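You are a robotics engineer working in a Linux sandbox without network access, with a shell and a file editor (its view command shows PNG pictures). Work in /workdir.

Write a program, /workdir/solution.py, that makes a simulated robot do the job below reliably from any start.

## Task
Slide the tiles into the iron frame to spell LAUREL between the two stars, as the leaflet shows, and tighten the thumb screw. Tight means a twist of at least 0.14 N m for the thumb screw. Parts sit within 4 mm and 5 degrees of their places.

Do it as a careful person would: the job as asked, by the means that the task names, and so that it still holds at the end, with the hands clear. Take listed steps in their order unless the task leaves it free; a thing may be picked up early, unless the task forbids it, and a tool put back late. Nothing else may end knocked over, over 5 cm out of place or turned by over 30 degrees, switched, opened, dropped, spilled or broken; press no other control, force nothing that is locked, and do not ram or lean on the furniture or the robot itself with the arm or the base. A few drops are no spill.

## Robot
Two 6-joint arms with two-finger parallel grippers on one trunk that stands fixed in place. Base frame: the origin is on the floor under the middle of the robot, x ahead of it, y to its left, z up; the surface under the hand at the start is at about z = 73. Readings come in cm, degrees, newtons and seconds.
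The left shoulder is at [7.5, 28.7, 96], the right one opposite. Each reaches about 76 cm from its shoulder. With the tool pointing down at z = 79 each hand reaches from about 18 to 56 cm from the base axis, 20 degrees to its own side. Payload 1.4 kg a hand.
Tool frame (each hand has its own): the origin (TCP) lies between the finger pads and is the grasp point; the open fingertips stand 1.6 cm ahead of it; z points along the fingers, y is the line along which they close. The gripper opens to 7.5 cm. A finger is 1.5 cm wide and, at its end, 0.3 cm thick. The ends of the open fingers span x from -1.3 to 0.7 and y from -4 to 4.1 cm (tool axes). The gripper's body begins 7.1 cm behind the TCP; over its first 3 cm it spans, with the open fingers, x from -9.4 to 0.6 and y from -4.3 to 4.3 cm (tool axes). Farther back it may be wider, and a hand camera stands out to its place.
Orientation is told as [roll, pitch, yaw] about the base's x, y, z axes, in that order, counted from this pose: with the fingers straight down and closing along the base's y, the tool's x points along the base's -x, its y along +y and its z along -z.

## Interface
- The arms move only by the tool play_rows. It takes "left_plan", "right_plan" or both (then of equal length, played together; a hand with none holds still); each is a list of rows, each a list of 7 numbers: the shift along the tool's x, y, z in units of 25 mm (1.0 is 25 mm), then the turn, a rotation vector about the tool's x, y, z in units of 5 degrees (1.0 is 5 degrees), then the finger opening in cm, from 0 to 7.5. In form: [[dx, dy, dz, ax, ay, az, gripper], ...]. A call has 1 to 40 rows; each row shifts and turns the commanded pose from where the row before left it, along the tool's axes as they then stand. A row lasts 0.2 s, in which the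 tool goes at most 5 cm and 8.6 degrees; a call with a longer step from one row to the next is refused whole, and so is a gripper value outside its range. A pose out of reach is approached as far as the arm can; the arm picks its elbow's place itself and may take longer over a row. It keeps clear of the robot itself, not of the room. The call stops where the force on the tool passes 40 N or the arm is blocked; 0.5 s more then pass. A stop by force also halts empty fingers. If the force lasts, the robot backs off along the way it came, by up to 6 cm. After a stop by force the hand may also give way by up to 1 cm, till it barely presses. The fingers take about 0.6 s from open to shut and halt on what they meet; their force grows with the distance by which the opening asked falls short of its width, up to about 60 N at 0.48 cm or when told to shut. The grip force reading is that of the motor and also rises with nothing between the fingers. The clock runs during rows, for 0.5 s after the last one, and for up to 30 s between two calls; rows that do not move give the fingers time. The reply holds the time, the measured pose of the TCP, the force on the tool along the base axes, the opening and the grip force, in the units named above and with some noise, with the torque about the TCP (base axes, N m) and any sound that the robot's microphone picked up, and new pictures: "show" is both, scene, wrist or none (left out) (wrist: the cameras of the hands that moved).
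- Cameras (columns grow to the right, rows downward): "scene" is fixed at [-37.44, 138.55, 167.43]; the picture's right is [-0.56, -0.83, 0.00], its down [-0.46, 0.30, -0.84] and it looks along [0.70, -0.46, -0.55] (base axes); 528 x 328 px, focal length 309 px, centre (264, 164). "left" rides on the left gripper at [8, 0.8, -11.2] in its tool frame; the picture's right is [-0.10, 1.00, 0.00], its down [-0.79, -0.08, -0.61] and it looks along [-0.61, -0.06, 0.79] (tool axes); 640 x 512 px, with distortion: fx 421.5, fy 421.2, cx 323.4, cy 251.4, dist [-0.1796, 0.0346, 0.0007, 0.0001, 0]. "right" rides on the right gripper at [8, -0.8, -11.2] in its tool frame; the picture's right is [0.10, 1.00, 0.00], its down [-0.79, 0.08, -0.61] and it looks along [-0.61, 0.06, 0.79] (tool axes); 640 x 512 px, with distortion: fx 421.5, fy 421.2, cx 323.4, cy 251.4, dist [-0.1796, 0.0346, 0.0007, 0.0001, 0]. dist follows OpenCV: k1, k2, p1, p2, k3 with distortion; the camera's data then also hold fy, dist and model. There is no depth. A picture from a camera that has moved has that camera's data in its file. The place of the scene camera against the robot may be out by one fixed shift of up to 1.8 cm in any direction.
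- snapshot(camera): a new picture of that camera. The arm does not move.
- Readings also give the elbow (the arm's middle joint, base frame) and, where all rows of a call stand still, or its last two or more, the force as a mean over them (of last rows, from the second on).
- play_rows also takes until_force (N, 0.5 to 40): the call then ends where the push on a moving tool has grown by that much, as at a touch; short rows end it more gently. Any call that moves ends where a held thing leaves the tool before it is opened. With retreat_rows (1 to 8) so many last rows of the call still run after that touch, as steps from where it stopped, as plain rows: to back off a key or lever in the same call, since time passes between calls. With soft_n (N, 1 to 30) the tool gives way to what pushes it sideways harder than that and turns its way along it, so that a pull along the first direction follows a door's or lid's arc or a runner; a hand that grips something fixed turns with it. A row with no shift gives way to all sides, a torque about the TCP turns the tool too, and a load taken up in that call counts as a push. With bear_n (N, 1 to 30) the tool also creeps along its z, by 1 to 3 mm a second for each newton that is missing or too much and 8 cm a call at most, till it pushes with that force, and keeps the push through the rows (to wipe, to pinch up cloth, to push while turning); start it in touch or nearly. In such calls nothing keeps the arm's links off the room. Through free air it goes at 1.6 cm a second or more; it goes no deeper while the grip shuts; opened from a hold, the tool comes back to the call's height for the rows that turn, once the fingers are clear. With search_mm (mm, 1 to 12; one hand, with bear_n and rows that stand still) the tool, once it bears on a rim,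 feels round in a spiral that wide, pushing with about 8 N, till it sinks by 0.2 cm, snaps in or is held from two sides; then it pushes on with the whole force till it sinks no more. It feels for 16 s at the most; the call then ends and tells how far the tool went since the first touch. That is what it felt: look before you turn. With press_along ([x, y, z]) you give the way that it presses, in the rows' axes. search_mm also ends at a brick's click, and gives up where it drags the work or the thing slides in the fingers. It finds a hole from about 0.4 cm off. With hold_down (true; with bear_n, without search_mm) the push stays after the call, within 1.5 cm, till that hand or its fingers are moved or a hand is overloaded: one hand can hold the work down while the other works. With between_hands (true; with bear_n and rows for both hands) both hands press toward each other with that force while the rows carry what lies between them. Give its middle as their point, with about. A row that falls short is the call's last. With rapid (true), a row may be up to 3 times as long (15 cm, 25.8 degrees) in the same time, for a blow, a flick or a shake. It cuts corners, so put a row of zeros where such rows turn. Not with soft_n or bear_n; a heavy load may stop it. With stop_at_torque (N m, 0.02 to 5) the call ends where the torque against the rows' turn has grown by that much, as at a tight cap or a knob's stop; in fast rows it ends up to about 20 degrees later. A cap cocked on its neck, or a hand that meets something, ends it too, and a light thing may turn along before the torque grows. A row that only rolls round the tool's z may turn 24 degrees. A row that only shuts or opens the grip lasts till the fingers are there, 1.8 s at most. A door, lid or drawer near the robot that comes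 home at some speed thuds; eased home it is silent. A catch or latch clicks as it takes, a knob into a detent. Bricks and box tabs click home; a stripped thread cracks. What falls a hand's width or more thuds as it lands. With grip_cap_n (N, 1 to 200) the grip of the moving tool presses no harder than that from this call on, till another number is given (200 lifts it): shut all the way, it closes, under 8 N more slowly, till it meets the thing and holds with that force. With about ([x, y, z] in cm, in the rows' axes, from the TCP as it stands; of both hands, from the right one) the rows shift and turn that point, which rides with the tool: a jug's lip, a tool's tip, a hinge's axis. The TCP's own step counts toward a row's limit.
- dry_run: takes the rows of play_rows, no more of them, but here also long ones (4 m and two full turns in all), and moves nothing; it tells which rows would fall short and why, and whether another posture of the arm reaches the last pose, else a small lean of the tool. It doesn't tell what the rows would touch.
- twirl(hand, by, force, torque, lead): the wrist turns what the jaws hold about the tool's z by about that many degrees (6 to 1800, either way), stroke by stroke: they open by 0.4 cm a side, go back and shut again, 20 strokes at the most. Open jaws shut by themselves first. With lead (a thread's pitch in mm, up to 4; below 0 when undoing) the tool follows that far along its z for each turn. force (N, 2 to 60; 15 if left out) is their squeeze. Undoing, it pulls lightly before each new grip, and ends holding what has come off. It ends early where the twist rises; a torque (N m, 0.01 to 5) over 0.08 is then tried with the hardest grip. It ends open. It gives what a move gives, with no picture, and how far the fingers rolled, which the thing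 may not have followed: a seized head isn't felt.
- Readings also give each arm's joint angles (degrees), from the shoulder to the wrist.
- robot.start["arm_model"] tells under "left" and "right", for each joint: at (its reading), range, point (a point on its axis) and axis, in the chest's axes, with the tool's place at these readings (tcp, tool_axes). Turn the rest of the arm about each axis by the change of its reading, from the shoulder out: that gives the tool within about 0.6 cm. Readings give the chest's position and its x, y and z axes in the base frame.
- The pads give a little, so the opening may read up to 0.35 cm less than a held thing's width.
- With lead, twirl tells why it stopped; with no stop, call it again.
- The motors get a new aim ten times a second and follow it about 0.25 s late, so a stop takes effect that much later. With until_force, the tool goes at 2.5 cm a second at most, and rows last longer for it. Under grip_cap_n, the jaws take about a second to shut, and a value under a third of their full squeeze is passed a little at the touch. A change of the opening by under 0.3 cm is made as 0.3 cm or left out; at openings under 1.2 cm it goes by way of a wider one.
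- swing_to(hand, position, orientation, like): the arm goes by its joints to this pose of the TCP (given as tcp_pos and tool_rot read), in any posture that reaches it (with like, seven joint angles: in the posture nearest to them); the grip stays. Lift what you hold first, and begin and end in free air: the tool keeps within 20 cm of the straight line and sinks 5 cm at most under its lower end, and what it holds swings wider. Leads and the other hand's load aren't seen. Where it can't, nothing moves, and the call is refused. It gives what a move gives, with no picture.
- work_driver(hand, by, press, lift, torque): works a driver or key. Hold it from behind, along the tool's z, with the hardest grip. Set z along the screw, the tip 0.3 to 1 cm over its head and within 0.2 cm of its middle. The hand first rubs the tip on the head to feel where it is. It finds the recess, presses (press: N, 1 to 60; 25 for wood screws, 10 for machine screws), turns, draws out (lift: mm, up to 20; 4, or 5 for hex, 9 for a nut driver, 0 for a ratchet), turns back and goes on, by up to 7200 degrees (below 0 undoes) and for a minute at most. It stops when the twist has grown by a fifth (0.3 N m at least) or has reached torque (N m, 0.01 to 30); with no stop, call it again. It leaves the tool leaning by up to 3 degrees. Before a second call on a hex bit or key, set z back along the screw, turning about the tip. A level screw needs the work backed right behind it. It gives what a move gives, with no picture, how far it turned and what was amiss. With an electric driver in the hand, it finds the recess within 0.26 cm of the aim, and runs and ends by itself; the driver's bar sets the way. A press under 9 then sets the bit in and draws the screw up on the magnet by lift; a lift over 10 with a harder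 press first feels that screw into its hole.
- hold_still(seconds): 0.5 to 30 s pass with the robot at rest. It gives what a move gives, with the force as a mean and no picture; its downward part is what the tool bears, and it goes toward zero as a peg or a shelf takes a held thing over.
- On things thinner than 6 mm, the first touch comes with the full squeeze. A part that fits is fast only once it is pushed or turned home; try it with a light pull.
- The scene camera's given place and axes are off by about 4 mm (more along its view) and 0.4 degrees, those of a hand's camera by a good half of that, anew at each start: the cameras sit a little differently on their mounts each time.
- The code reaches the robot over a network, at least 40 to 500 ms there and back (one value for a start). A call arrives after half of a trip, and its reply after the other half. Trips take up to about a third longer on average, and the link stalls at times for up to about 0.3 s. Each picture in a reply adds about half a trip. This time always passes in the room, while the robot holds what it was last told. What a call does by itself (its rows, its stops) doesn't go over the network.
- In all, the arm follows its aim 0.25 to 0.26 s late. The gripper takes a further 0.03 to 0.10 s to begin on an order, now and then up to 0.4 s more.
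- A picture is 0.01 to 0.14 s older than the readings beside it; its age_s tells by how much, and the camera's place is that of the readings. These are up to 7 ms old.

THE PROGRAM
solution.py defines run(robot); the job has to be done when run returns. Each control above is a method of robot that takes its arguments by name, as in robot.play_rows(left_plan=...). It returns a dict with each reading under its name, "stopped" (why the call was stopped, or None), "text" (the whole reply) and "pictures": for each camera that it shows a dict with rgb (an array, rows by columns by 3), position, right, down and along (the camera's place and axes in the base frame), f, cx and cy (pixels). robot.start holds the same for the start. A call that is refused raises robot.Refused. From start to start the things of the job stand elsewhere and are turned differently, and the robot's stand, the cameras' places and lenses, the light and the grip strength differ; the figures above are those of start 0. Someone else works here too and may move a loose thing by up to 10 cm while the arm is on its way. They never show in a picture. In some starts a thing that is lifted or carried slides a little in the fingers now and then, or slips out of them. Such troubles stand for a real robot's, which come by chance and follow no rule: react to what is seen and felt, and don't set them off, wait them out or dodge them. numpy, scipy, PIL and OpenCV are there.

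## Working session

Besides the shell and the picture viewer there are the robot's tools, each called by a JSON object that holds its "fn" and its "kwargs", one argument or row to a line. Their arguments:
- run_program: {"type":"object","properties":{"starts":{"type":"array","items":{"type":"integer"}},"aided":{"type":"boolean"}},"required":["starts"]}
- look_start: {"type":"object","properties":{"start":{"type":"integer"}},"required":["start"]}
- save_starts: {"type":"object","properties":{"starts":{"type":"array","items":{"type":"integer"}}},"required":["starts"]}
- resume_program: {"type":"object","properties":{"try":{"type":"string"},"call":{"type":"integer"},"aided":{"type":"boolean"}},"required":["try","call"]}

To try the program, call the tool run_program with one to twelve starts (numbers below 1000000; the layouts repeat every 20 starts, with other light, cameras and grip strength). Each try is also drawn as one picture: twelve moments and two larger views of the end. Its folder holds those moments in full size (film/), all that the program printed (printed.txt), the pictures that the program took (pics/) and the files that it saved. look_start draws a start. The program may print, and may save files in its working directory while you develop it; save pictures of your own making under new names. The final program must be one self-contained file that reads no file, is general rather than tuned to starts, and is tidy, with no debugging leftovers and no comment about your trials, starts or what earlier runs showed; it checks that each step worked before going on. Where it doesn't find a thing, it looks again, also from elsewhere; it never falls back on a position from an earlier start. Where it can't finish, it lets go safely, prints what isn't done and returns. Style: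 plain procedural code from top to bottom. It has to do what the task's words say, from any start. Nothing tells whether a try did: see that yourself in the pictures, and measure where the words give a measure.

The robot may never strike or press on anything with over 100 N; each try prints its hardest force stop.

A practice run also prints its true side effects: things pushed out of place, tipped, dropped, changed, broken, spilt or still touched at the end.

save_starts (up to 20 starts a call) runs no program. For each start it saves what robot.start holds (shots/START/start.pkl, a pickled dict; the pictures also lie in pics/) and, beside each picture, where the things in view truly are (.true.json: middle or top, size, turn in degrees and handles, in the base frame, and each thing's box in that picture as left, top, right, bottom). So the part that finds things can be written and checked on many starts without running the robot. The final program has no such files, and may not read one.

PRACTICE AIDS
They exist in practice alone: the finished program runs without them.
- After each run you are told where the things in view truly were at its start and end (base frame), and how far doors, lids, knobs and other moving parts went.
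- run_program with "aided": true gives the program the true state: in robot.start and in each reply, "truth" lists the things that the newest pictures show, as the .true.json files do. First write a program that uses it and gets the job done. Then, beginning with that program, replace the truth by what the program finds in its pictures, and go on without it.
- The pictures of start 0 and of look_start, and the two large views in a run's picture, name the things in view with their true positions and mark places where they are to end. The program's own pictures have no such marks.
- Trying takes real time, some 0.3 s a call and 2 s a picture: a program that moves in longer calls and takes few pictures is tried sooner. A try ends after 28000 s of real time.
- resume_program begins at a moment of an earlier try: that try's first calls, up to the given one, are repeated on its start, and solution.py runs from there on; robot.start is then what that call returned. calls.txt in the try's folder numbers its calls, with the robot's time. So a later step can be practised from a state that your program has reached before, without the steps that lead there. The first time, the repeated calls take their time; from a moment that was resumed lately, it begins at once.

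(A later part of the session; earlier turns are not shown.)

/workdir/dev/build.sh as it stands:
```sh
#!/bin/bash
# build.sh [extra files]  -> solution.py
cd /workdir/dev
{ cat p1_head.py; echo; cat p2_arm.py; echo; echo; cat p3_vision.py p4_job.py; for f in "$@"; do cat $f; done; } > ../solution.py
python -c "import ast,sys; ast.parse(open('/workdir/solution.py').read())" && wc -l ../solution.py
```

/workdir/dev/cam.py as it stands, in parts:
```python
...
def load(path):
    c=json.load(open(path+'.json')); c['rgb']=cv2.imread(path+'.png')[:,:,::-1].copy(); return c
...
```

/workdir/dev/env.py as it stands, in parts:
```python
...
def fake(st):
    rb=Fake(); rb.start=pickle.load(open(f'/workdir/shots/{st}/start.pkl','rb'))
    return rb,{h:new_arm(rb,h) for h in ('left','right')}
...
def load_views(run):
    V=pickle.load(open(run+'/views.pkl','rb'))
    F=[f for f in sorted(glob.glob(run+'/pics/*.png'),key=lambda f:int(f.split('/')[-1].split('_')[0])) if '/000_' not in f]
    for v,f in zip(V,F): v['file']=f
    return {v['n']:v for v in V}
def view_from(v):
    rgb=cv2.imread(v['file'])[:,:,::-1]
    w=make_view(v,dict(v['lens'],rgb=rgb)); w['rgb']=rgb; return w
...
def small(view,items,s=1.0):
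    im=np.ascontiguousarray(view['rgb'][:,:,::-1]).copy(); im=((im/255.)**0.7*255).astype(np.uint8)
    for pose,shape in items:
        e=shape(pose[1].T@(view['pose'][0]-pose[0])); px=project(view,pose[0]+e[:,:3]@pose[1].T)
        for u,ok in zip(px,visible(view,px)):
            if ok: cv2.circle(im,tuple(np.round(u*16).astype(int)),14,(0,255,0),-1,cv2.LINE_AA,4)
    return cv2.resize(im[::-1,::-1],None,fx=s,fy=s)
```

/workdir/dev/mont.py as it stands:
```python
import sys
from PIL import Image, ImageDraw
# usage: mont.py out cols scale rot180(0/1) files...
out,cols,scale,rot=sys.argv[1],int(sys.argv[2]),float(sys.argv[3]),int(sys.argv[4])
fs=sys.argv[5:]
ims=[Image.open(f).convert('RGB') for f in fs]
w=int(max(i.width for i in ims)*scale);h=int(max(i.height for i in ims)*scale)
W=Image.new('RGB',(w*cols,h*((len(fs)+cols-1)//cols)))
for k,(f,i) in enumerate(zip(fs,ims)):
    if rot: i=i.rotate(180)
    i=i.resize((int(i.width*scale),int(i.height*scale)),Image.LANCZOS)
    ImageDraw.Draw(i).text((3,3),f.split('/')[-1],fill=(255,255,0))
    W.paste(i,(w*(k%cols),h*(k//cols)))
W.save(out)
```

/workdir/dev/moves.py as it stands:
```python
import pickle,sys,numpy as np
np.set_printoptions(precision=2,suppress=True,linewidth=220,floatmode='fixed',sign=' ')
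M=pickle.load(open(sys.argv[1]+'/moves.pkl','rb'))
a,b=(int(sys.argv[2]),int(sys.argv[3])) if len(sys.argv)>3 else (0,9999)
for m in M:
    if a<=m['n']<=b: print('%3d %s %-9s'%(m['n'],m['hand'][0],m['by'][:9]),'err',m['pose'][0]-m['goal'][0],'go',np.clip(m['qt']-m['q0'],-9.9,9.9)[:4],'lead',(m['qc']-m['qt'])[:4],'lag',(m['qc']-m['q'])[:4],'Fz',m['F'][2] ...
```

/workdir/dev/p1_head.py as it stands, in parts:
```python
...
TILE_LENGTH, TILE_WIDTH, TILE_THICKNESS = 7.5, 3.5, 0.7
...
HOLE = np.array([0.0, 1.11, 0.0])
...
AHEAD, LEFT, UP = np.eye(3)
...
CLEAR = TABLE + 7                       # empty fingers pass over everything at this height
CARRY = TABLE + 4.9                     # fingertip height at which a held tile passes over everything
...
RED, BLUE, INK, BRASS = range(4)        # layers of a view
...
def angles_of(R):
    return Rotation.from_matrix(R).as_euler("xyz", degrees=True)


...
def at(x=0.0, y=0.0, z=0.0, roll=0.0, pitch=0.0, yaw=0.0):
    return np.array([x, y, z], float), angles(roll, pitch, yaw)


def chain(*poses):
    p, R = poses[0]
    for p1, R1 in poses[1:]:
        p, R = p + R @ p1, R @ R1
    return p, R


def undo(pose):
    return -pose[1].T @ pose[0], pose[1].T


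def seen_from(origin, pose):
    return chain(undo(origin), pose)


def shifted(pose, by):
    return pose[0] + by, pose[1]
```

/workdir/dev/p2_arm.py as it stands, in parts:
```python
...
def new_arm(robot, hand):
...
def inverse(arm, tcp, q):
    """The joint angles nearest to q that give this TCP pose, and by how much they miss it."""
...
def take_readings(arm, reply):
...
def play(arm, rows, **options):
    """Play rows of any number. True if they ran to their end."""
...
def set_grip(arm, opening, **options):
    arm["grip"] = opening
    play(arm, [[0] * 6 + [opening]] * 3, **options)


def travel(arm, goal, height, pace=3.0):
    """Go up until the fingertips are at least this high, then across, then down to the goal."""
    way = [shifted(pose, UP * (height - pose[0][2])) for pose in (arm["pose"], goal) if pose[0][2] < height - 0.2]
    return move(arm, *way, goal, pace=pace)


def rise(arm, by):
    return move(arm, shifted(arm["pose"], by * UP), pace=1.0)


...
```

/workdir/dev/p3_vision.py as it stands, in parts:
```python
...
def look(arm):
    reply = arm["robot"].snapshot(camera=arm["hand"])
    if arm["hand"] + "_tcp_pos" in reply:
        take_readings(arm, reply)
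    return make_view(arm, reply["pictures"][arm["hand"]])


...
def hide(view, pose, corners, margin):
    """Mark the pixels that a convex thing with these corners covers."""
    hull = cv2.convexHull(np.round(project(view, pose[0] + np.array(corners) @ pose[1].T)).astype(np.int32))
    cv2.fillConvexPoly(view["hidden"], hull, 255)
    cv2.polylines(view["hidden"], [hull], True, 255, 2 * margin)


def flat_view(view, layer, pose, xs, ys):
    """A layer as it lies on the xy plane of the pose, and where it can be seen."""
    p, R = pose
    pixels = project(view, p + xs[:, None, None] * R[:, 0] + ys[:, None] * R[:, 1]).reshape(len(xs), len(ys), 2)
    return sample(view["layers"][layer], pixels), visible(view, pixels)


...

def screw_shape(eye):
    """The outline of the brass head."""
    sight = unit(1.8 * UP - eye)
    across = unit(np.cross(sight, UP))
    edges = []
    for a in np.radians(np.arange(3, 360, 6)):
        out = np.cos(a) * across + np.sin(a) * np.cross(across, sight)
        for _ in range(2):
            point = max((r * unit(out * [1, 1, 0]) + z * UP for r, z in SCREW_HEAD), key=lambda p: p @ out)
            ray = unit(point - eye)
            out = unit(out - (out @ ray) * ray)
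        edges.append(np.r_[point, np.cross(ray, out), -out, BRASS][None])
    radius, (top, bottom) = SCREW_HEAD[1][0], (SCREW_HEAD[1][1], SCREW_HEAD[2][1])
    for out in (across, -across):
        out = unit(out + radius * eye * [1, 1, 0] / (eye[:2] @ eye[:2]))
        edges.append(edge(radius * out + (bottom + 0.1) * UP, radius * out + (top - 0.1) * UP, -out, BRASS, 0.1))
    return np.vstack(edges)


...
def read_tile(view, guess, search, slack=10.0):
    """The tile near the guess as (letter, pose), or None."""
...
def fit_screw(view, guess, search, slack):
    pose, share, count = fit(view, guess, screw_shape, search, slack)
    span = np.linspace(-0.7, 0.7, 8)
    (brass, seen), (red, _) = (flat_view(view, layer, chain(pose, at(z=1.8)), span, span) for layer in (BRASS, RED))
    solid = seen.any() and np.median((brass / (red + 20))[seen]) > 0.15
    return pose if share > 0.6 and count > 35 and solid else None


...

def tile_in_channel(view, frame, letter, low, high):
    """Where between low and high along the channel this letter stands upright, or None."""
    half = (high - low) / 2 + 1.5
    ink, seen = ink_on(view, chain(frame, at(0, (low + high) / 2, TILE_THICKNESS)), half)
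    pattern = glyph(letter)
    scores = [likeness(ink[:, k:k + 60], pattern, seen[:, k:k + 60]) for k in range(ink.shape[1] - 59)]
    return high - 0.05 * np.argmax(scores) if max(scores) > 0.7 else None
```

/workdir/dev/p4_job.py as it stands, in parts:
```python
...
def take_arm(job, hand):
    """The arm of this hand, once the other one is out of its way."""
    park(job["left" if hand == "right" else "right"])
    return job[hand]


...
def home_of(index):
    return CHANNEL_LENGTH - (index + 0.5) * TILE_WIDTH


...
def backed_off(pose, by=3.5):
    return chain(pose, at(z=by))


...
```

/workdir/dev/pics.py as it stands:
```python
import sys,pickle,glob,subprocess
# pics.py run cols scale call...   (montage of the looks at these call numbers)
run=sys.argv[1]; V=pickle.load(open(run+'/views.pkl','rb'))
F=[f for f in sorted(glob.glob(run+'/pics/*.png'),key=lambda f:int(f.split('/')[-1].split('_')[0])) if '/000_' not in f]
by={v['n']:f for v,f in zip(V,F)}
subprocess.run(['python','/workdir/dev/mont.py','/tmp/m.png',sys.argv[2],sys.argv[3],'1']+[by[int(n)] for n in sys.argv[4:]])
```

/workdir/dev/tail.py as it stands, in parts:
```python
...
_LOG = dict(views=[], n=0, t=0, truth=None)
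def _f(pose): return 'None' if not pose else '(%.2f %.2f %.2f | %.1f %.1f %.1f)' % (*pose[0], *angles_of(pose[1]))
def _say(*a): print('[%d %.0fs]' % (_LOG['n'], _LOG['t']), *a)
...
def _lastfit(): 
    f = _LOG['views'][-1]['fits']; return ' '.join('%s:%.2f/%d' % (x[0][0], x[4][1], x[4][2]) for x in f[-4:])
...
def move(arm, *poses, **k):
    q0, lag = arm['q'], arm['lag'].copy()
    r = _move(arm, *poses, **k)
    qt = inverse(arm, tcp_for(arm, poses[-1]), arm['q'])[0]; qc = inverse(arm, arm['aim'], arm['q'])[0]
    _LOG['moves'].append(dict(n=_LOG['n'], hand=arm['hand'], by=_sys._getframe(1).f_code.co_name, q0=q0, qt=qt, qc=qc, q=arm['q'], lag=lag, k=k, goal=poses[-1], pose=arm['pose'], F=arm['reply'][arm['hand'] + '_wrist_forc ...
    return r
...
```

View /tmp/m.png

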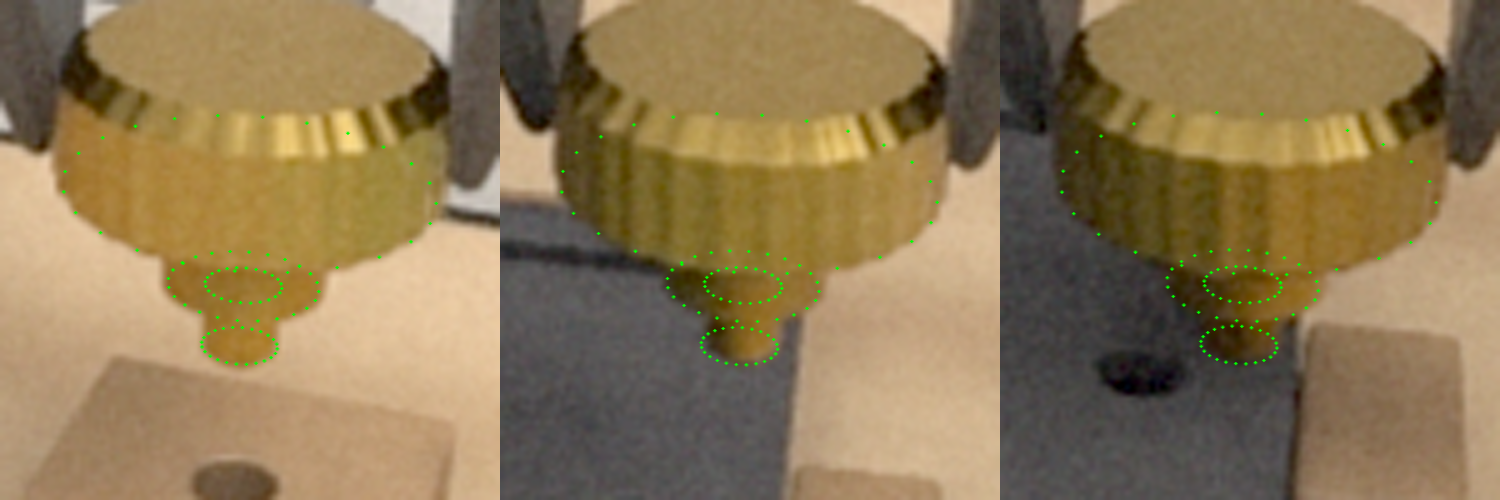

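```bash
cd /workdir; python - <<'E'
s=open('dev/p3_vision.py').read()
a=s.index("def tile_in_channel")
s=s[:a]+'''def find_hole(view, floor):
    """The pose of the screw hole, found as a dark disc near the origin of this pose of the floor, or None."""
    cell = 0.03
    span = cell * np.arange(-40, 41)
    red, seen = flat_view(view, RED, floor, span, span)
    if seen.mean() < 0.5:
        return None
    dark = seen * np.clip(1 - red / np.percentile(red[seen], 45), 0, 0.5)
    radius = cell * np.hypot(*np.mgrid[-18:19, -18:19])
    disc, ring = radius < 0.3, (radius > 0.34) & (radius < 0.54)
    score = cv2.filter2D(dark, -1, disc / disc.sum() - ring / ring.sum())[16:-16, 16:-16]
    i, j = np.unravel_index(score.argmax(), score.shape)
    return chain(floor, at(span[i + 16], span[j + 16])) if score.max() > 0.18 else None


'''+s[a:]
open('dev/p3_vision.py','w').write(s)
E
cat > dev/resume.py <<'E'
def tr(name='thumb screw'):
    return [(t['centre'], t['yaw'], t['tilt'], t['foot_top_z']) for t in (_LOG['truth'] or []) if t['name'] == name]
def resumed(robot, run):
    job = _pickle.load(open('/workdir/runs/%s/job.pkl' % run, 'rb'))
    for h in ('left', 'right'):
        job[h]['robot'] = robot; take_readings(job[h], robot.start)
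    _LOG['job'] = job
    return job
def say_text(r):
    print('   ', ' / '.join(l for l in r['text'].split('\n') if not l.startswith(('left_', 'chest', 'truth', 'pictures', 'right_elbow', 'right_joint', 'right joints')))[:700])
E
cat > /tmp/x.py <<'E'
def hide_screw(view, screw):
    circle = np.array([[np.cos(a), np.sin(a), 0] for a in np.radians(range(0, 360, 20))])
    for radius, low, high in ((1.35, 1.25, 2.4), (0.55, 0.5, 1.3), (0.28, 0, 0.5)):
        hide(view, screw, np.vstack([radius * circle + z * UP for z in (low, high)]), 1)
def experiment(robot):
    job = resumed(robot, '014_start0')
    arm = take_arm(job, "right")
    screw = at(*job["screw"][0], yaw=10)
    grasp = at(-0.15, 0, 1.05, pitch=-35)
    arm["grip"] = 5
    travel(arm, backed_off(chain(screw, grasp)), CLEAR + 1)
    def see(guess, search):
        view = look(arm); s = fit_screw(view, guess, search, 2.0)
        _say('screw', _f(s), 'hand-in-screw', _f(s and seen_from(s, arm['pose'])), 'w', arm['width'], _lastfit(), tr())
        return view, s
    screw = at(*see(screw, 30)[1][0], yaw=10)
    move(arm, backed_off(chain(screw, grasp), 1.8), chain(screw, grasp), pace=1.0)
    for _ in range(3):
        screw = at(*(see(screw, 12)[1] or screw)[0], yaw=10)
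        miss = arm["pose"][0] - chain(screw, grasp)[0]
        if np.abs(miss).max() < 0.2: break
        move(arm, chain(screw, grasp), pace=1.0, touching=True)
    set_grip(arm, 0, grip_cap_n=30)
    rise(arm, 3)
    held = seen_from(arm['pose'], see(chain(arm['pose'], undo(grasp)), 12)[1] or chain(arm['pose'], undo(grasp)))
    YAW = 40
    st = dict(held=held, star=chain(job['frame'], at(0, home_of(7), TILE_THICKNESS)), hole=at(0, HOLE[1] - home_of(7), -TILE_THICKNESS))
    def measure(update=False):
        view = look(arm); s = fit_screw(view, chain(arm['pose'], st['held']), 12, 2.0)
        if s: st['held'] = seen_from(arm['pose'], s); hide_screw(view, s)
        t = read_tile(view, st['star'], 24, 3.0)
        if t: st['star'] = at(*t[1][0], yaw=angles_of(t[1][1])[2])
        h = find_hole(view, chain(st['star'], st['hole']))
        if h and update: st['hole'] = seen_from(st['star'], h)
        H = chain(st['star'], st['hole'])
        _say('screw in hole', _f(s and seen_from(H, s)), 'hole in star', h and seen_from(st['star'], h)[0], 'held', st['held'][0], 'handz %.2f' % arm['pose'][0][2], 'F', arm['reply']['right_wrist_force'], _lastfit(), tr())
        return s and seen_from(H, s)[0]
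    def goal(h, yaw=YAW): return chain(st['star'], st['hole'], at(z=h, yaw=yaw), undo(st['held']))
    travel(arm, goal(2.0), CARRY + 1.5, pace=2)
    measure(True)
    move(arm, goal(1.2), pace=0.8); measure(True)
    for _ in range(5):
        move(arm, goal(0.4), pace=0.5); m = measure()
        if np.abs(m[:2]).max() < 0.08: break
    move(arm, goal(-0.5), pace=0.2, touching=True); measure()
    move(arm, goal(-1.0), pace=0.2, touching=True); measure()
    _pickle.dump(({k: ({a: b for a, b in v.items() if a not in ('robot',)} if k in ('left', 'right') else v) for k, v in dict(job, st=st).items()}), open('job.pkl', 'wb'))
E
dev/build.sh tail.py resume.py /tmp/x.py; tail -3 runs/014_start0/calls.txt
```

```text
1120 ../solution.py
270 463.9 s play_rows
271 465.9 s play_rows
272 465.9 s snapshot
```

{"fn": "resume_program", "kwargs": {
  "try": "014_start0",
  "call": 271,
  "aided": true
}}

```text
start 0: the program ran to its end; ended at 487 s after 16 calls; force stops 0; side effects: none; picture: runs/015_start0/film.png
truly, at the start (base frame, cm): star tile middle [56.1, 27.5, 75.6], turned -88.0 degrees; letter l tile middle [45.4, -15.5, 75.6], turned -93.0 degrees; letter a tile middle [56.1, -22.5, 75.6], turned -89.0 degrees; letter u tile middle [45.4, 34.5, 75.6], turned 88.0 degrees; letter r tile middle [56.1, -15.5, 75.6], turned -92.0 degrees; letter e tile middle [45.4, -22.5, 75.6], turned -87.0 degrees; letter l tile middle [56.1, 34.5, 75.6], turned 91.0 degrees; star tile middle [45.4, 27.5, 75.6], turned -91.0 degrees; iron frame middle [46.9, 6.0, 75.3], turned -90.0 degrees; tile work board middle [55.4, 6.0, 74.2], turned -90.0 degrees
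truly, at the end (base frame, cm): star tile middle [46.9, 18.9, 75.5], turned -90.0 degrees; letter l tile middle [47.0, 15.4, 75.5], turned -90.0 degrees; letter a tile middle [46.9, 11.9, 75.5], turned -90.0 degrees; letter u tile middle [47.0, 8.4, 75.5], turned -90.0 degrees; letter r tile middle [47.0, 4.9, 75.5], turned -90.0 degrees; letter e tile middle [47.0, 1.4, 75.5], turned -90.0 degrees; letter l tile middle [47.0, -2.1, 75.5], turned -90.0 degrees; star tile middle [47.0, -5.6, 75.5], turned -90.0 degrees; thumb screw middle [53.1, -12.4, 75.4], turned -96.0 degrees; iron frame middle [46.9, 6.0, 75.3], turned -90.0 degrees; tile work board middle [55.4, 6.0, 74.2], turned -90.0 degrees; house sign leaflet middle [83.4, -31.6, 86.3], turned -89.0 degrees
[2 470s] screw (64.56 -19.23 75.04 | -0.6 1.2 10.0) hand-in-screw (-1.47 -0.21 3.25 | 0.6 -36.1 -0.3) w 5.0 s:0.88/65 [([64.4, -19.0, 76.1], -90.0, 0, [74.9, 77.3])]
[4 472s] screw (64.37 -18.99 75.05 | -0.2 2.1 10.0) hand-in-screw (-0.14 -0.23 1.14 | 0.2 -37.0 0.1) w 5.0 s:0.88/65 [([64.4, -19.0, 76.1], -90.0, 0, [74.9, 77.3])]
[6 473s] screw (64.45 -18.86 75.13 | -0.4 1.9 10.0) hand-in-screw (-0.28 -0.11 0.90 | 0.6 -37.0 0.0) w 5.0 s:0.84/62 [([64.4, -19.0, 76.1], -90.0, 0, [74.9, 77.3])]
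[9 478s] screw None hand-in-screw None w 2.69 s:0.87/26 [([64.1, -19.0, 78.6], -90.0, 1, [77.3, 79.8])]
[10 482s] REPLY play_rows stopped in row 14 (right hand): the held thing left the tool; the commanded pose is now the measured one 
[12 482s] screw in hole None hole in star [ 0.   -2.52 -0.7 ] held [-0.48  0.   -0.95] handz 79.39 F [0.4, 0.4, -0.6] s:0.00/0 t:0.94/122 [([53.1, -12.4, 75.4], -96.0, 51, [73.2, 77.7])]
[14 486s] screw in hole None hole in star [-0.09 -2.55 -0.7 ] held [-0.48  0.   -0.95] handz 77.51 F [1.1, -0.8, -0.4] s:0.24/10 t:0.95/99 [([53.1, -12.4, 75.4], -96.0, 51, [73.2, 77.7])]
[16 487s] screw in hole None hole in star [-0.06 -2.55 -0.7 ] held [-0.48  0.   -0.95] handz 76.51 F [0.0, -0.7, 0.6] s:0.19/8 t:0.92/83 [([53.1, -12.4, 75.4], -96.0, 51, [73.2, 77.7])]
EXCEPTION Traceback (most recent call last):
  File "solution.py", line 1055, in run
    (globals().get('experiment') or _run)(_Proxy(robot))
    ~~~~~~~~~~~~~~~~~~~~~~~~~~~~~~~~~~~~~^^^^^^^^^^^^^^^
  File "solution.py", line 1117, in experiment
    if np.abs(m[:2]).max() < 0.08: break
              ~^^^^
TypeError: 'NoneType' object is not subscriptable

[16 487s] END
```

```bash
cd /workdir; python dev/pics.py runs/015_start0 3 0.75 6 9 12 14 16; python - <<'E'
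import pickle
for n,name,k,r in pickle.load(open('/workdir/runs/015_start0/calls.pkl','rb')):
    if 7<=n<=11: print(n,name,{a:(b if 'plan' not in a else len(b)) for a,b in k.items()},[l for l in r['text'].split('\n') if l.startswith(('right_width','right_grip','right_tcp','sound','t:')) or 'thud' in l or 'heard' in l])
E
```

```text
7 play_rows {'right_plan': 3, 'grip_cap_n': 30} ['t: 475.7', 'right_tcp_pos: [63.49, -18.9, 77.65]', 'right_width: 2.69', 'right_grip_force: 28.8']
8 play_rows {'right_plan': 6} ['t: 477.5', 'right_tcp_pos: [63.28, -18.96, 80.11]', 'right_width: 2.69', 'right_grip_force: 29.2']
9 snapshot {'camera': 'right'} []
10 play_rows {'right_plan': 21} ['t: 481.5', 'right_tcp_pos: [50.6, -10.98, 81.2]', 'right_width: 0.0', 'right_grip_force: 31.3']
11 swing_to {'hand': 'right', 'position': [50.6, -10.98, 81.2], 'orientation': [1.6, -35.5, 30.8], 'like': [21.4, 35.7, 0.0, 102.0, 7.5, 82.9, -7.7]} ['t: 482.3', 'right_tcp_pos: [50.64, -11.0, 81.22]', 'right_width: 0.0', 'right_grip_force: 31.6']
```

View /tmp/m.png

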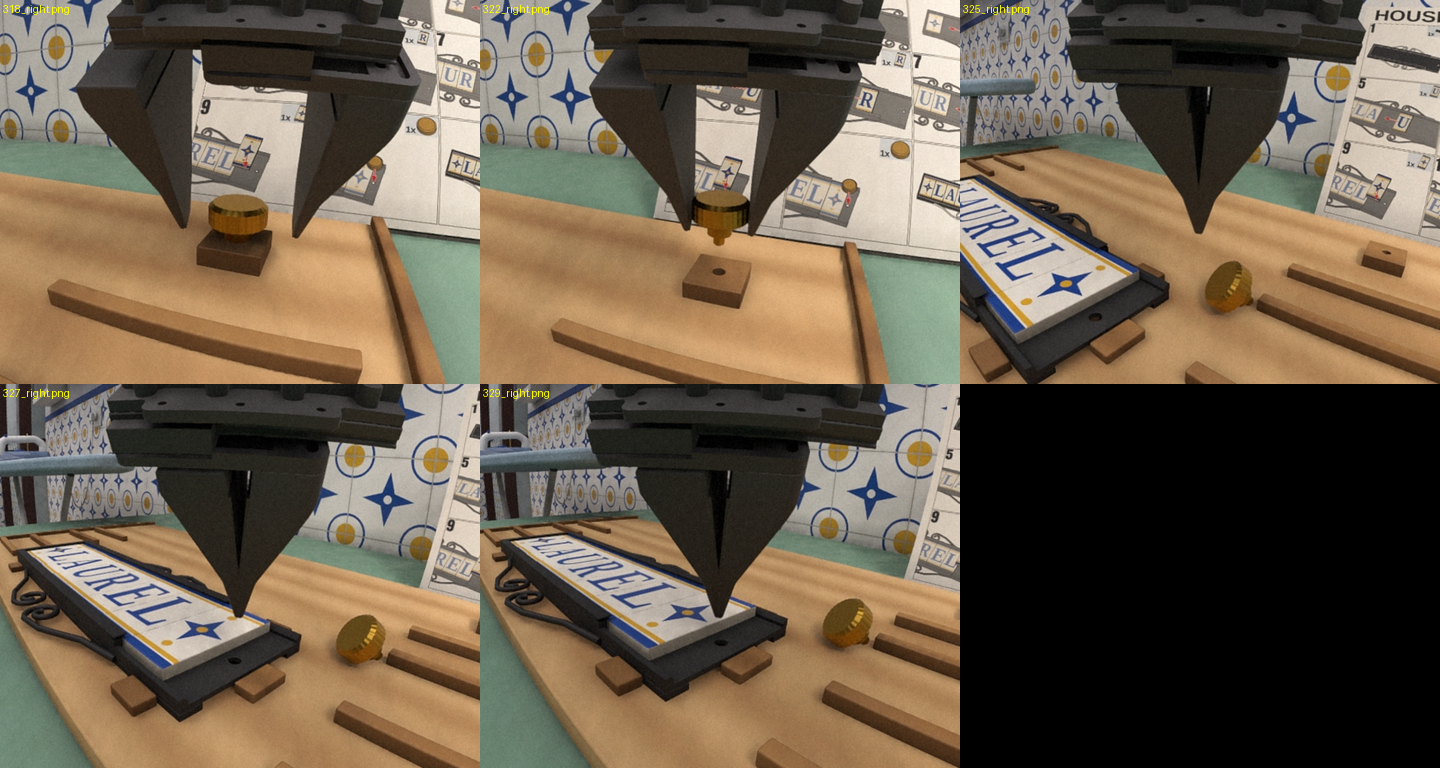

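```bash
cd /workdir; sed -i "s/014_start0/014_start12/; s/grasp = at(-0.15, 0, 1.05, pitch=-35)/grasp = at(-0.15, 0, 1.2, pitch=-35)/" /tmp/x.py; sed -i 's/return pose if share > 0.6 and count > 35 and solid else None/return pose if share > 0.6 and count > 22 and solid else None/' dev/p3_vision.py; dev/build.sh tail.py resume.py /tmp/x.py; tail -3 runs/014_start12/calls.txt
```

```text
1120 ../solution.py
280 478.5 s play_rows
281 480.5 s play_rows
282 480.6 s snapshot
```

{"fn": "resume_program", "kwargs": {
  "try": "014_start12",
  "call": 281,
  "aided": true
}}

```text
start 12: the program ran to its end; ended at 512 s after 28 calls; force stops 0; side effects: sign screw is still touched; picture: runs/016_start12/film.png
truly, at the start (base frame, cm): star tile middle [56.1, 22.5, 75.6], turned -88.0 degrees; letter l tile middle [45.4, -20.5, 75.6], turned -93.0 degrees; letter a tile middle [56.1, -27.5, 75.6], turned -89.0 degrees; letter u tile middle [45.4, 29.5, 75.6], turned 88.0 degrees; letter r tile middle [56.1, -20.5, 75.6], turned -92.0 degrees; letter e tile middle [45.4, -27.5, 75.6], turned -87.0 degrees; letter l tile middle [56.1, 29.5, 75.6], turned 91.0 degrees; star tile middle [45.4, 22.5, 75.6], turned -91.0 degrees; thumb screw middle [64.4, -24.0, 76.1], turned -90.0 degrees
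truly, at the end (base frame, cm): star tile middle [46.9, -10.5, 75.5], turned -90.0 degrees; letter l tile middle [47.0, 10.5, 75.5], turned -90.0 degrees; letter a tile middle [46.9, 7.0, 75.5], turned -90.0 degrees; letter u tile middle [47.0, 3.5, 75.5], turned -90.0 degrees; letter r tile middle [47.0, 0.0, 75.5], turned -90.0 degrees; letter e tile middle [47.0, -3.5, 75.5], turned -90.0 degrees; letter l tile middle [46.9, -7.0, 75.5], turned -90.0 degrees; star tile middle [46.9, 14.0, 75.5], turned -90.0 degrees; thumb screw middle [46.9, -13.1, 76.2], turned -61.0 degrees; iron frame middle [46.9, 1.0, 75.3], turned -90.0 degrees; tile work board middle [55.4, 1.0, 74.2], turned -90.0 degrees; house sign leaflet middle [82.9, -37.5, 86.3], turned -90.0 degrees
w (64.92 -24.07 74.86 | 1.6 -0.2 10.0) hand-in-screw (0.28 -0.84 3.05 | -2.2 -35.0 0.7) w 5.0 s:0.65/48 [([64.4, -24.0, 76.1], -90.0, 0, [74.9, 77.3])]
[4 487s] screw (64.43 -23.91 75.02 | -0.3 1.7 10.0) hand-in-screw (0.26 -0.47 0.91 | 0.3 -36.7 -0.4) w 5.0 s:0.85/63 [([64.4, -24.0, 76.1], -90.0, 0, [74.9, 77.3])]
[6 489s] screw (64.43 -23.93 75.17 | -0.5 1.8 10.0) hand-in-screw (-0.38 -0.06 0.63 | 0.6 -36.4 -0.3) w 5.0 s:0.80/59 [([64.4, -24.0, 76.1], -90.0, 0, [74.9, 77.3])]
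[8 490s] screw (64.49 -23.97 75.13 | -0.5 1.8 10.0) hand-in-screw (-0.39 -0.07 0.94 | 0.6 -36.3 -0.4) w 5.0 s:0.82/61 [([64.4, -24.0, 76.1], -90.0, 0, [74.9, 77.3])]
[12 495s] screw (64.28 -24.04 77.34 | 0.5 0.9 10.0) hand-in-screw (-0.28 -0.03 1.30 | -0.6 -35.7 0.3) w 2.67 s:0.87/26 [([63.9, -24.1, 78.3], -90.0, 1, [77.1, 79.6])]
[14 500s] screw in hole (-0.10 -0.54 1.79 | 0.1 0.8 39.3) hole in star [-0.06 -2.55 -0.7 ] held [-0.55  0.04 -1.19] handz 78.09 F [0.6, -0.6, 1.0] s:0.90/27 t:0.96/80 [([46.7, -13.7, 78.2], -62.0, 0, [76.9, 79.4])]
[16 502s] screw in hole None hole in star [-0.06 -2.49 -0.7 ] held [-0.55  0.04 -1.19] handz 77.20 F [-0.1, -0.8, -0.3] s:0.60/27 t:0.62/74 [([46.5, -13.4, 77.3], -62.0, 0, [76.0, 78.5])]
[18 503s] screw in hole (-0.34 -0.38 0.16 | 0.7 1.7 39.8) hole in star [-0.45 -2.07 -0.7 ] held [-0.65  0.07 -1.04] handz 76.39 F [-1.4, -0.1, 1.1] s:0.79/23 t:0.97/60 [([46.6, -13.3, 76.5], -61.0, 1, [75.3, 77.7])]
[20 504s] screw in hole (0.01 -0.16 0.21 | -0.8 0.4 39.6) hole in star [ 0.   -1.77 -0.7 ] held [-0.63  0.03 -1.08] handz 76.47 F [2.3, 0.6, -1.5] s:0.93/26 t:0.88/57 [([46.9, -13.3, 76.5], -62.0, 2, [75.2, 77.7])]
[22 506s] screw in hole (-0.17 -0.14 0.15 | 0.0 0.5 39.9) hole in star [-0.36 -1.92 -0.7 ] held [-0.62  0.03 -1.11] handz 76.41 F [0.8, -0.4, -1.4] s:0.89/25 t:0.84/52 [([46.6, -13.1, 76.4], -61.0, 2, [75.2, 77.7])]
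[24 507s] screw in hole (-0.02 -0.00 0.49 | 0.7 0.2 40.1) hole in star [ 0.12 -2.46 -0.7 ] held [-0.73  0.06 -0.92] handz 76.67 F [-0.1, 0.2, -1.5] s:0.93/25 t:0.98/65 [([47.0, -13.0, 76.7], -61.0, 2, [75.4, 77.9])]
[26 510s] screw in hole (-0.04 0.10 -0.15 | 0.5 1.4 40.0) hole in star [-0.54 -1.92 -0.7 ] held [-0.66  0.07 -1.09] handz 76.13 F [-4.4, -2.8, 8.8] s:0.79/23 t:1.00/62 [([46.9, -13.1, 76.2], -61.0, 0, [75.0, 77.4])]
[28 512s] screw in hole None hole in star [-0.42 -2.01 -0.7 ] held [-0.66  0.07 -1.09] handz 76.09 F [-3.4, -4.0, 10.5] s:0.72/21 t:0.52/61 [([46.9, -13.1, 76.2], -61.0, 0, [75.0, 77.4])]
[28 512s] END
```

```bash
cd /workdir; python dev/moves.py runs/016_start12 0 40 | cut -c1-200; cat > dev/crops.py <<'E'
import sys
exec(open('/workdir/dev/env.py').read())
V=load_views('/workdir/runs/'+sys.argv[1]); ims=[]
for n in map(int,sys.argv[2:]):
    v=V[n]; w=view_from(v)
    im=small(w,[(f[4][0],globals()[f[0]]) for f in v['fits'] if f[0]=='screw_shape'][-1:],1)
    ims.append(cv2.resize(im[190:420,170:430],None,fx=1.4,fy=1.4,interpolation=cv2.INTER_CUBIC)); cv2.putText(ims[-1],str(n),(5,20),0,0.7,(0,255,255),2)
while len(ims)%4 and len(ims)>4: ims.append(ims[0]*0)
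cv2.imwrite('/tmp/m.png',np.vstack([np.hstack(ims[i:i+4]) for i in range(0,len(ims),4)]))
E
python dev/crops.py 016_start12 14 16 18 20 22 24 26 28
```

```text
  1 r travel    err [ 0.00 -0.27  0.08] go [-9.90  9.90 -9.90  8.02] lead [-0.27  1.01 -0.26 -0.12] lag [-0.09  1.34 -0.81  0.30] Fz 1.0
  3 r experimen err [ 0.02 -0.23 -0.13] go [ 0.84  0.57  3.20 -3.62] lead [-0.07  1.09 -1.10  0.48] lag [ 0.16  0.93 -1.11  0.61] Fz 0.9
  5 r experimen err [-0.19 -0.11 -0.41] go [ 0.45 -1.53  2.30 -0.82] lead [-0.01 -0.35 -0.26 -0.13] lag [ 0.08 -0.64 -0.50 -0.03] Fz -0.6
  7 r experimen err [-0.13 -0.14 -0.28] go [ 0.08 -0.42 -0.34  0.33] lead [-0.01 -0.36 -1.11  0.48] lag [ 0.11 -0.74 -0.83  0.05] Fz -1.2
  9 r experimen err [ 0.11 -0.04 -0.05] go [ 0.07 -0.20  0.03 -0.35] lead [-0.01 -0.36 -0.69 -0.13] lag [ 0.03 -0.34 -1.01  0.56] Fz -0.4
 11 r rise      err [-0.44 -0.10 -0.72] go [ 0.00 -2.80 -1.83  4.63] lead [-0.12 -0.36 -1.11  0.48] lag [-0.07 -0.38 -2.53  1.32] Fz -2.1
 13 r travel    err [-0.20 -0.26 -0.44] go [ 9.90 -9.90  9.90 -9.90] lead [-0.01  1.05 -0.25 -0.14] lag [ 0.10  0.66 -0.61  0.08] Fz 1.0
 15 r experimen err [-0.36 -0.08 -0.29] go [ 0.54  1.08  0.49 -2.37] lead [ 0.02  1.06 -0.35 -0.08] lag [-0.15  0.94 -0.65 -0.32] Fz -0.3
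 17 r experimen err [-0.19 -0.27 -0.30] go [-0.08  1.19 -0.01 -1.86] lead [-0.23  1.02 -0.84 -0.14] lag [-0.05  0.75 -0.87 -0.53] Fz 1.1
 19 r experimen err [-0.04 -0.15 -0.16] go [ 0.37 -0.35  1.00 -2.52] lead [-0.03 -0.37 -0.42 -0.23] lag [ 0.07 -0.60 -0.27 -0.53] Fz -1.5
 21 r experimen err [-0.19 -0.15 -0.24] go [-0.28 -0.21 -0.02  0.06] lead [-0.23 -0.36 -0.82  0.63] lag [-0.22 -0.58 -0.81  0.22] Fz -1.4
 23 r experimen err [ 0.16  0.10  0.01] go [ 0.01 -0.24 -0.04 -0.24] lead [-0.13 -0.37 -1.26 -0.31] lag [-0.21 -0.57 -0.98 -0.19] Fz -1.5
 25 r experimen err [-0.14 -0.01  0.45] go [ 0.30  1.50  0.83 -2.75] lead [-0.03  0.96 -0.38 -0.28] lag [ 0.11  1.72  0.08 -2.06] Fz 8.8
 27 r experimen err [ 0.05  0.09  0.82] go [-0.15  1.03  2.04 -4.49] lead [-0.23  0.96 -0.38 -0.28] lag [-0.23  2.27 -0.06 -1.80] Fz 10.5
```

View /tmp/m.png

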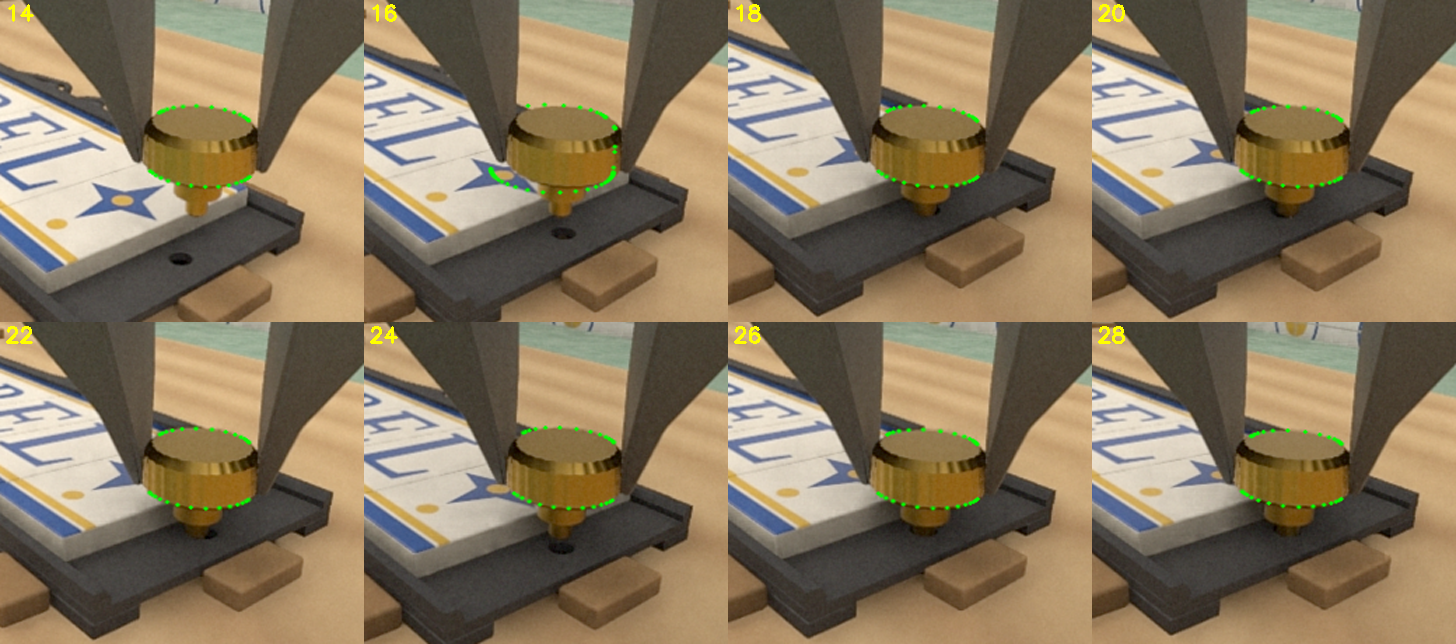

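```bash
cd /workdir; cat > /tmp/t6.py <<'E'
exec(open('/workdir/dev/env.py').read())
rb,arms=fake(0)
D=[]
for run in ('014_start0','014_start1','014_start12','012_start0','012_start1'):
    for h in ('left','right'):
        seq=[]
        for m in pickle.load(open(f'/workdir/runs/{run}/moves.pkl','rb')):
            if m['hand']!=h or m['k'].get('touching') or not m['done']: continue
            lead=m['qc']-m['qt']; way=np.sign(np.round(lead-m['lag'].mean(0),2))
            seq.append((way,m['qc']-m['q'],m['q']-m['q0'],m['q'],m['by']))
        D.append((h,seq))
def sim(g_same,g_other,clip,thr=0.3):
    E=[[] for _ in range(6)]
    for h,seq in D:
        lag=np.outer([-1,1],[0.2,0.9,0.4,0.3,0.25,0.25])
        for i,(way,obs,d,q,by) in enumerate(seq):
            for j in range(6):
                if way[j]*d[j]>thr:
                    k=int(way[j]>0); e=obs[j]-lag[k,j]
                    if i>3: E[j].append(e)
                    e=np.clip(e,-clip,clip); lag[k,j]+=g_same*e; lag[1-k,j]+=g_other*e
    return np.array([np.sqrt(np.mean(np.square(e))) for e in E])
for gs,go,c in ((0.25,0,0.6),(0.5,0,1),(0.8,0,1),(0.4,0.2,1),(0.5,0.4,1),(0.7,0.5,1),(0.3,0.25,1)): print(gs,go,sim(gs,go,c))
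import matplotlib; matplotlib.use('Agg'); import matplotlib.pyplot as plt
f,ax=plt.subplots(3,3,figsize=(14,9))
for c,i in enumerate((1,3,5)):
    h,seq=D[i]
    for r,j in enumerate((1,2,3)):
        P=np.array([(q[1],obs[j],way[j],by=='rise',abs(d[j])) for way,obs,d,q,by in seq if way[j]*d[j]>0.3])
        for w,col in ((1,'r'),(-1,'b')):
            S=P[P[:,2]==w]; ax[r,c].scatter(S[:,0],S[:,1],c=col,s=8+np.clip(S[:,4],0,20)*2,alpha=.5)
            S=S[S[:,3]==1]; ax[r,c].scatter(S[:,0],S[:,1],c='k',marker='x')
        ax[r,c].set_title('joint %d vs shoulder'%j)
plt.tight_layout(); plt.savefig('/tmp/m.png',dpi=80)
E
python /tmp/t6.py
```

```text
0.25 0 [0.18 0.32 0.38 0.34 0.18 0.21]
0.5 0 [0.18 0.36 0.4  0.36 0.19 0.22]
0.8 0 [0.2  0.4  0.45 0.39 0.2  0.25]
0.4 0.2 [0.17 0.33 0.38 0.35 0.19 0.22]
0.5 0.4 [0.18 0.34 0.39 0.35 0.19 0.22]
0.7 0.5 [0.19 0.37 0.42 0.37 0.2  0.24]
0.3 0.25 [0.17 0.34 0.37 0.34 0.19 0.21]Traceback (most recent call last):
  File "/tmp/t6.py", line 24, in <module>
    import matplotlib; matplotlib.use('Agg'); import matplotlib.pyplot as plt
    ^^^^^^^^^^^^^^^^^
ModuleNotFoundError: No module named 'matplotlib'
```

View /tmp/m.png

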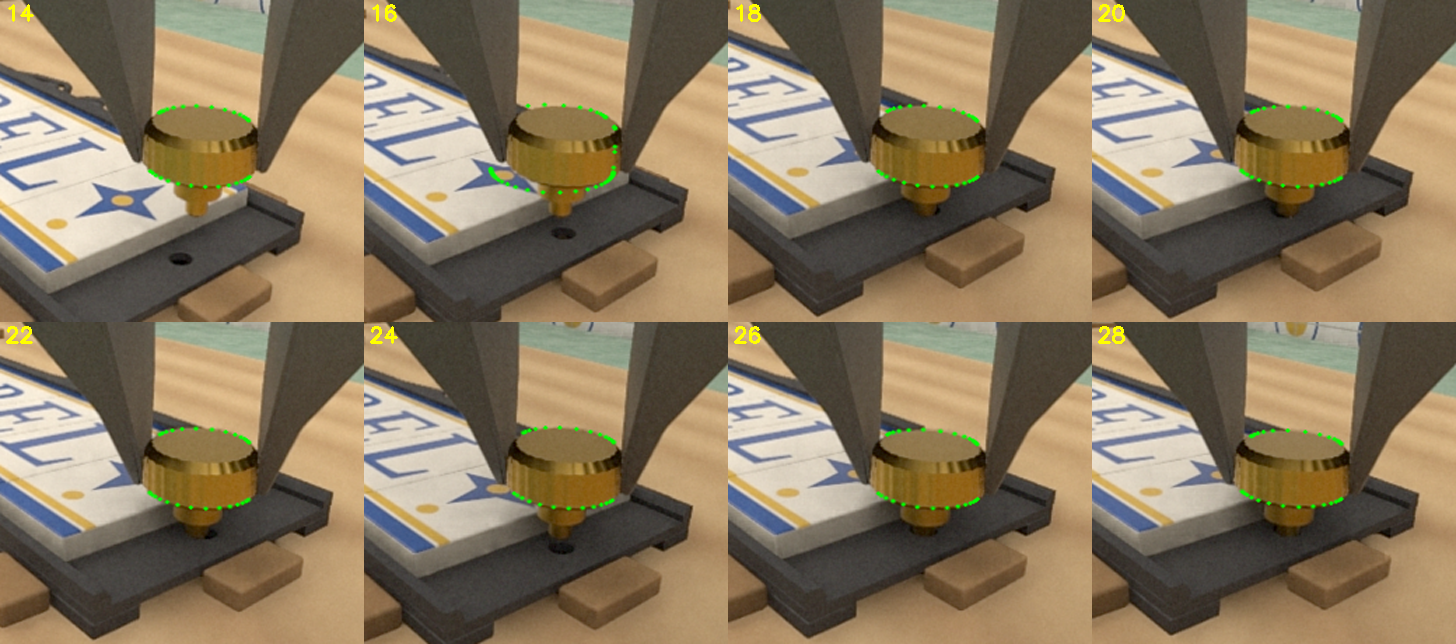

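```bash
cd /workdir; cp /tmp/x.py /tmp/x_insert.py; cat > /tmp/x.py <<'E'
def experiment(robot):
    job = dict(left=new_arm(robot, "left"), right=new_arm(robot, "right"), tiles=[], frame=None, screw=None, placed=0)
    _LOG['job'] = job
    arm = job['right']
    for base in (at(47, -10, 82, pitch=-35, yaw=40), at(63, -20, 82, pitch=-35, yaw=10)):
        travel(arm, base, 84)
        for d, pace in (([0, 0, 3], 1), ([0, 0, -2], 0.8), ([0, 0, -0.8], 0.5), ([0.2, 0, 0], 0.5), ([0, 0.2, 0], 0.5), ([-0.2, 0, 0], 0.5), ([0, -0.2, 0], 0.5), ([0, 0, 1], 0.5), ([0.1, 0.1, -1], 0.5), ([0, 0, 3], 0.3), ([0, 0, -3], 0.3)):
            goal = shifted(arm['pose'], np.array(d, float)); goal = (goal[0], base[1])
            move(arm, goal, pace=pace)
            e = [arm['pose'][0] - goal[0]]; lag = [inverse(arm, arm['aim'], arm['q'])[0] - arm['q']]
            for _ in range(2):
                play(arm, [[0] * 6 + [arm['grip']]] * 2); e.append(arm['pose'][0] - goal[0]); lag.append(inverse(arm, arm['aim'], arm['q'])[0] - arm['q'])
            print(d, pace, 'err', *e, 'lag', lag[0][:4], lag[2][:4])
E
dev/build.sh tail.py resume.py /tmp/x.py
```

```text
1086 ../solution.py
```

{"fn": "run_program", "kwargs": {
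  "starts": [12],
  "aided": true
}}

```text
start 12: the program ran to its end; ended at 95 s after 70 calls; force stops 0; side effects: none; picture: runs/017_start12/film.png
truly, at the start (base frame, cm): star tile middle [56.1, 22.5, 75.6], turned -88.0 degrees; letter l tile middle [45.4, -20.5, 75.6], turned -93.0 degrees; letter a tile middle [56.1, -27.5, 75.6], turned -89.0 degrees; letter u tile middle [45.4, 29.5, 75.6], turned 88.0 degrees; letter r tile middle [56.1, -20.5, 75.6], turned -92.0 degrees; letter e tile middle [45.4, -27.5, 75.6], turned -87.0 degrees; letter l tile middle [56.1, 29.5, 75.6], turned 91.0 degrees; star tile middle [45.4, 22.5, 75.6], turned -91.0 degrees; thumb screw middle [64.4, -24.0, 76.1], turned -90.0 degrees
truly, at the end (base frame, cm): star tile middle [56.1, 22.5, 75.6], turned -88.0 degrees; letter a tile middle [56.1, -27.5, 75.6], turned -89.0 degrees; letter u tile middle [45.4, 29.5, 75.6], turned 88.0 degrees; letter r tile middle [56.1, -20.5, 75.6], turned -92.0 degrees; letter e tile middle [45.4, -27.5, 75.6], turned -87.0 degrees; letter l tile middle [56.1, 29.5, 75.6], turned 91.0 degrees; star tile middle [45.4, 22.5, 75.6], turned -91.0 degrees; thumb screw middle [64.4, -24.0, 76.1], turned -90.0 degrees; tile work board middle [55.4, 1.0, 74.2], turned -90.0 degrees; house sign leaflet middle [82.9, -37.5, 86.3], turned -90.0 degrees; iron frame middle [46.9, 1.0, 75.3], turned -90.0 degrees
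4 -0.25] [-0.19 -0.14 -0.26] lag [-0.11  0.61  0.11 -0.41] [-0.13  0.55  0.18 -0.53]
[0, 0.2, 0] 0.5 err [-0.09 -0.07 -0.05] [-0.09 -0.07 -0.05] [-0.09 -0.07 -0.04] lag [ 0.14 -0.88  0.29 -0.65] [ 0.14 -0.87  0.3  -0.67]
[-0.2, 0, 0] 0.5 err [-0.03 -0.07  0.04] [-0.03 -0.07  0.04] [-0.03 -0.07  0.05] lag [ 0.   -0.66 -0.02 -0.25] [ 0.   -0.64 -0.01 -0.27]
[0, -0.2, 0] 0.5 err [-0.08 -0.05 -0.03] [-0.08 -0.05 -0.02] [-0.07 -0.05 -0.02] lag [-0.17 -0.82 -0.11  0.1 ] [-0.17 -0.82 -0.08  0.07]
[0, 0, 1] 0.5 err [ 0.15 -0.01  0.22] [0.12 0.07 0.27] [0.12 0.07 0.27] lag [-0.04 -0.64 -0.25  0.18] [-0.14 -0.54 -0.3   0.24]
[0.1, 0.1, -1] 0.5 err [0.14 0.06 0.06] [0.14 0.06 0.06] [0.13 0.06 0.05] lag [-0.05  0.72 -0.05 -0.08] [-0.06  0.72 -0.08 -0.05]
[0, 0, 3] 0.3 err [-0.05 -0.02 -0.16] [-0.05 -0.01 -0.16] [-0.04 -0.01 -0.15] lag [-0.09 -0.82 -0.75  0.7 ] [-0.1  -0.84 -0.71  0.67]
[0, 0, -3] 0.3 err [ 0.04 -0.08 -0.05] [ 0.03 -0.08 -0.06] [ 0.02 -0.08 -0.07] lag [-0.14  0.64  0.26 -0.35] [-0.15  0.59  0.34 -0.46]
[0, 0, 3] 1 err [-0.08  0.08 -0.15] [-0.08  0.07 -0.17] [-0.07  0.07 -0.16] lag [-0.07 -0.69 -1.01  0.8 ] [-0.06 -0.72 -0.99  0.8 ]
[0, 0, -2] 0.8 err [-0.06  0.15 -0.15] [-0.06  0.15 -0.15] [-0.07  0.15 -0.16] lag [ 0.03  0.7   0.1  -0.2 ] [ 0.03  0.72  0.04 -0.16]
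[0, 0, -0.8] 0.5 err [ 0.04 -0.04 -0.01] [ 0.04 -0.04 -0.02] [ 0.03 -0.04 -0.03] lag [ 0.05  0.68  0.36 -0.35] [ 0.05  0.69  0.29 -0.3 ]
[0.2, 0, 0] 0.5 err [-0.02  0.01 -0.07] [-0.02  0.02 -0.06] [-0.01  0.02 -0.06] lag [-0.02  0.45 -0.08 -0.05] [-0.03  0.42 -0.02 -0.09]
[0, 0.2, 0] 0.5 err [0.02 0.03 0.  ] [0.02 0.04 0.  ] [0.02 0.04 0.  ] lag [ 0.16 -0.74  0.15 -0.15] [ 0.15 -0.74  0.15 -0.15]
[-0.2, 0, 0] 0.5 err [-0.1   0.05 -0.17] [-0.14  0.04 -0.14] [-0.15  0.04 -0.13] lag [ 0.13 -0.85  0.05 -0.22] [ 0.13 -0.69 -0.16 -0.18]
[0, -0.2, 0] 0.5 err [-0.05 -0.08 -0.1 ] [-0.05 -0.09 -0.1 ] [-0.06 -0.09 -0.1 ] lag [-0.14 -0.88  0.2  -0.4 ] [-0.13 -0.85  0.14 -0.37]
[0, 0, 1] 0.5 err [ 0.03  0.02 -0.22] [ 0.04  0.02 -0.2 ] [ 0.05  0.02 -0.19] lag [-0.05 -1.22 -0.12  0.21] [-0.05 -1.25  0.01  0.11]
[0.1, 0.1, -1] 0.5 err [0.13 0.09 0.23] [0.13 0.09 0.22] [0.12 0.09 0.21] lag [ 0.12  0.48  1.09 -1.01] [ 0.11  0.49  1.02 -0.96]
[0, 0, 3] 0.3 err [ 0.05 -0.12 -0.15] [ 0.05 -0.12 -0.14] [ 0.05 -0.12 -0.13] lag [ 0.11 -1.05 -0.46  0.53] [ 0.11 -0.94 -0.66  0.72]
[0, 0, -3] 0.3 err [0.16 0.09 0.28] [0.16 0.08 0.28] [0.15 0.08 0.27] lag [-0.09  0.76  0.42 -0.42] [-0.08  0.7   0.56 -0.6 ]
[70 95s] END
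```

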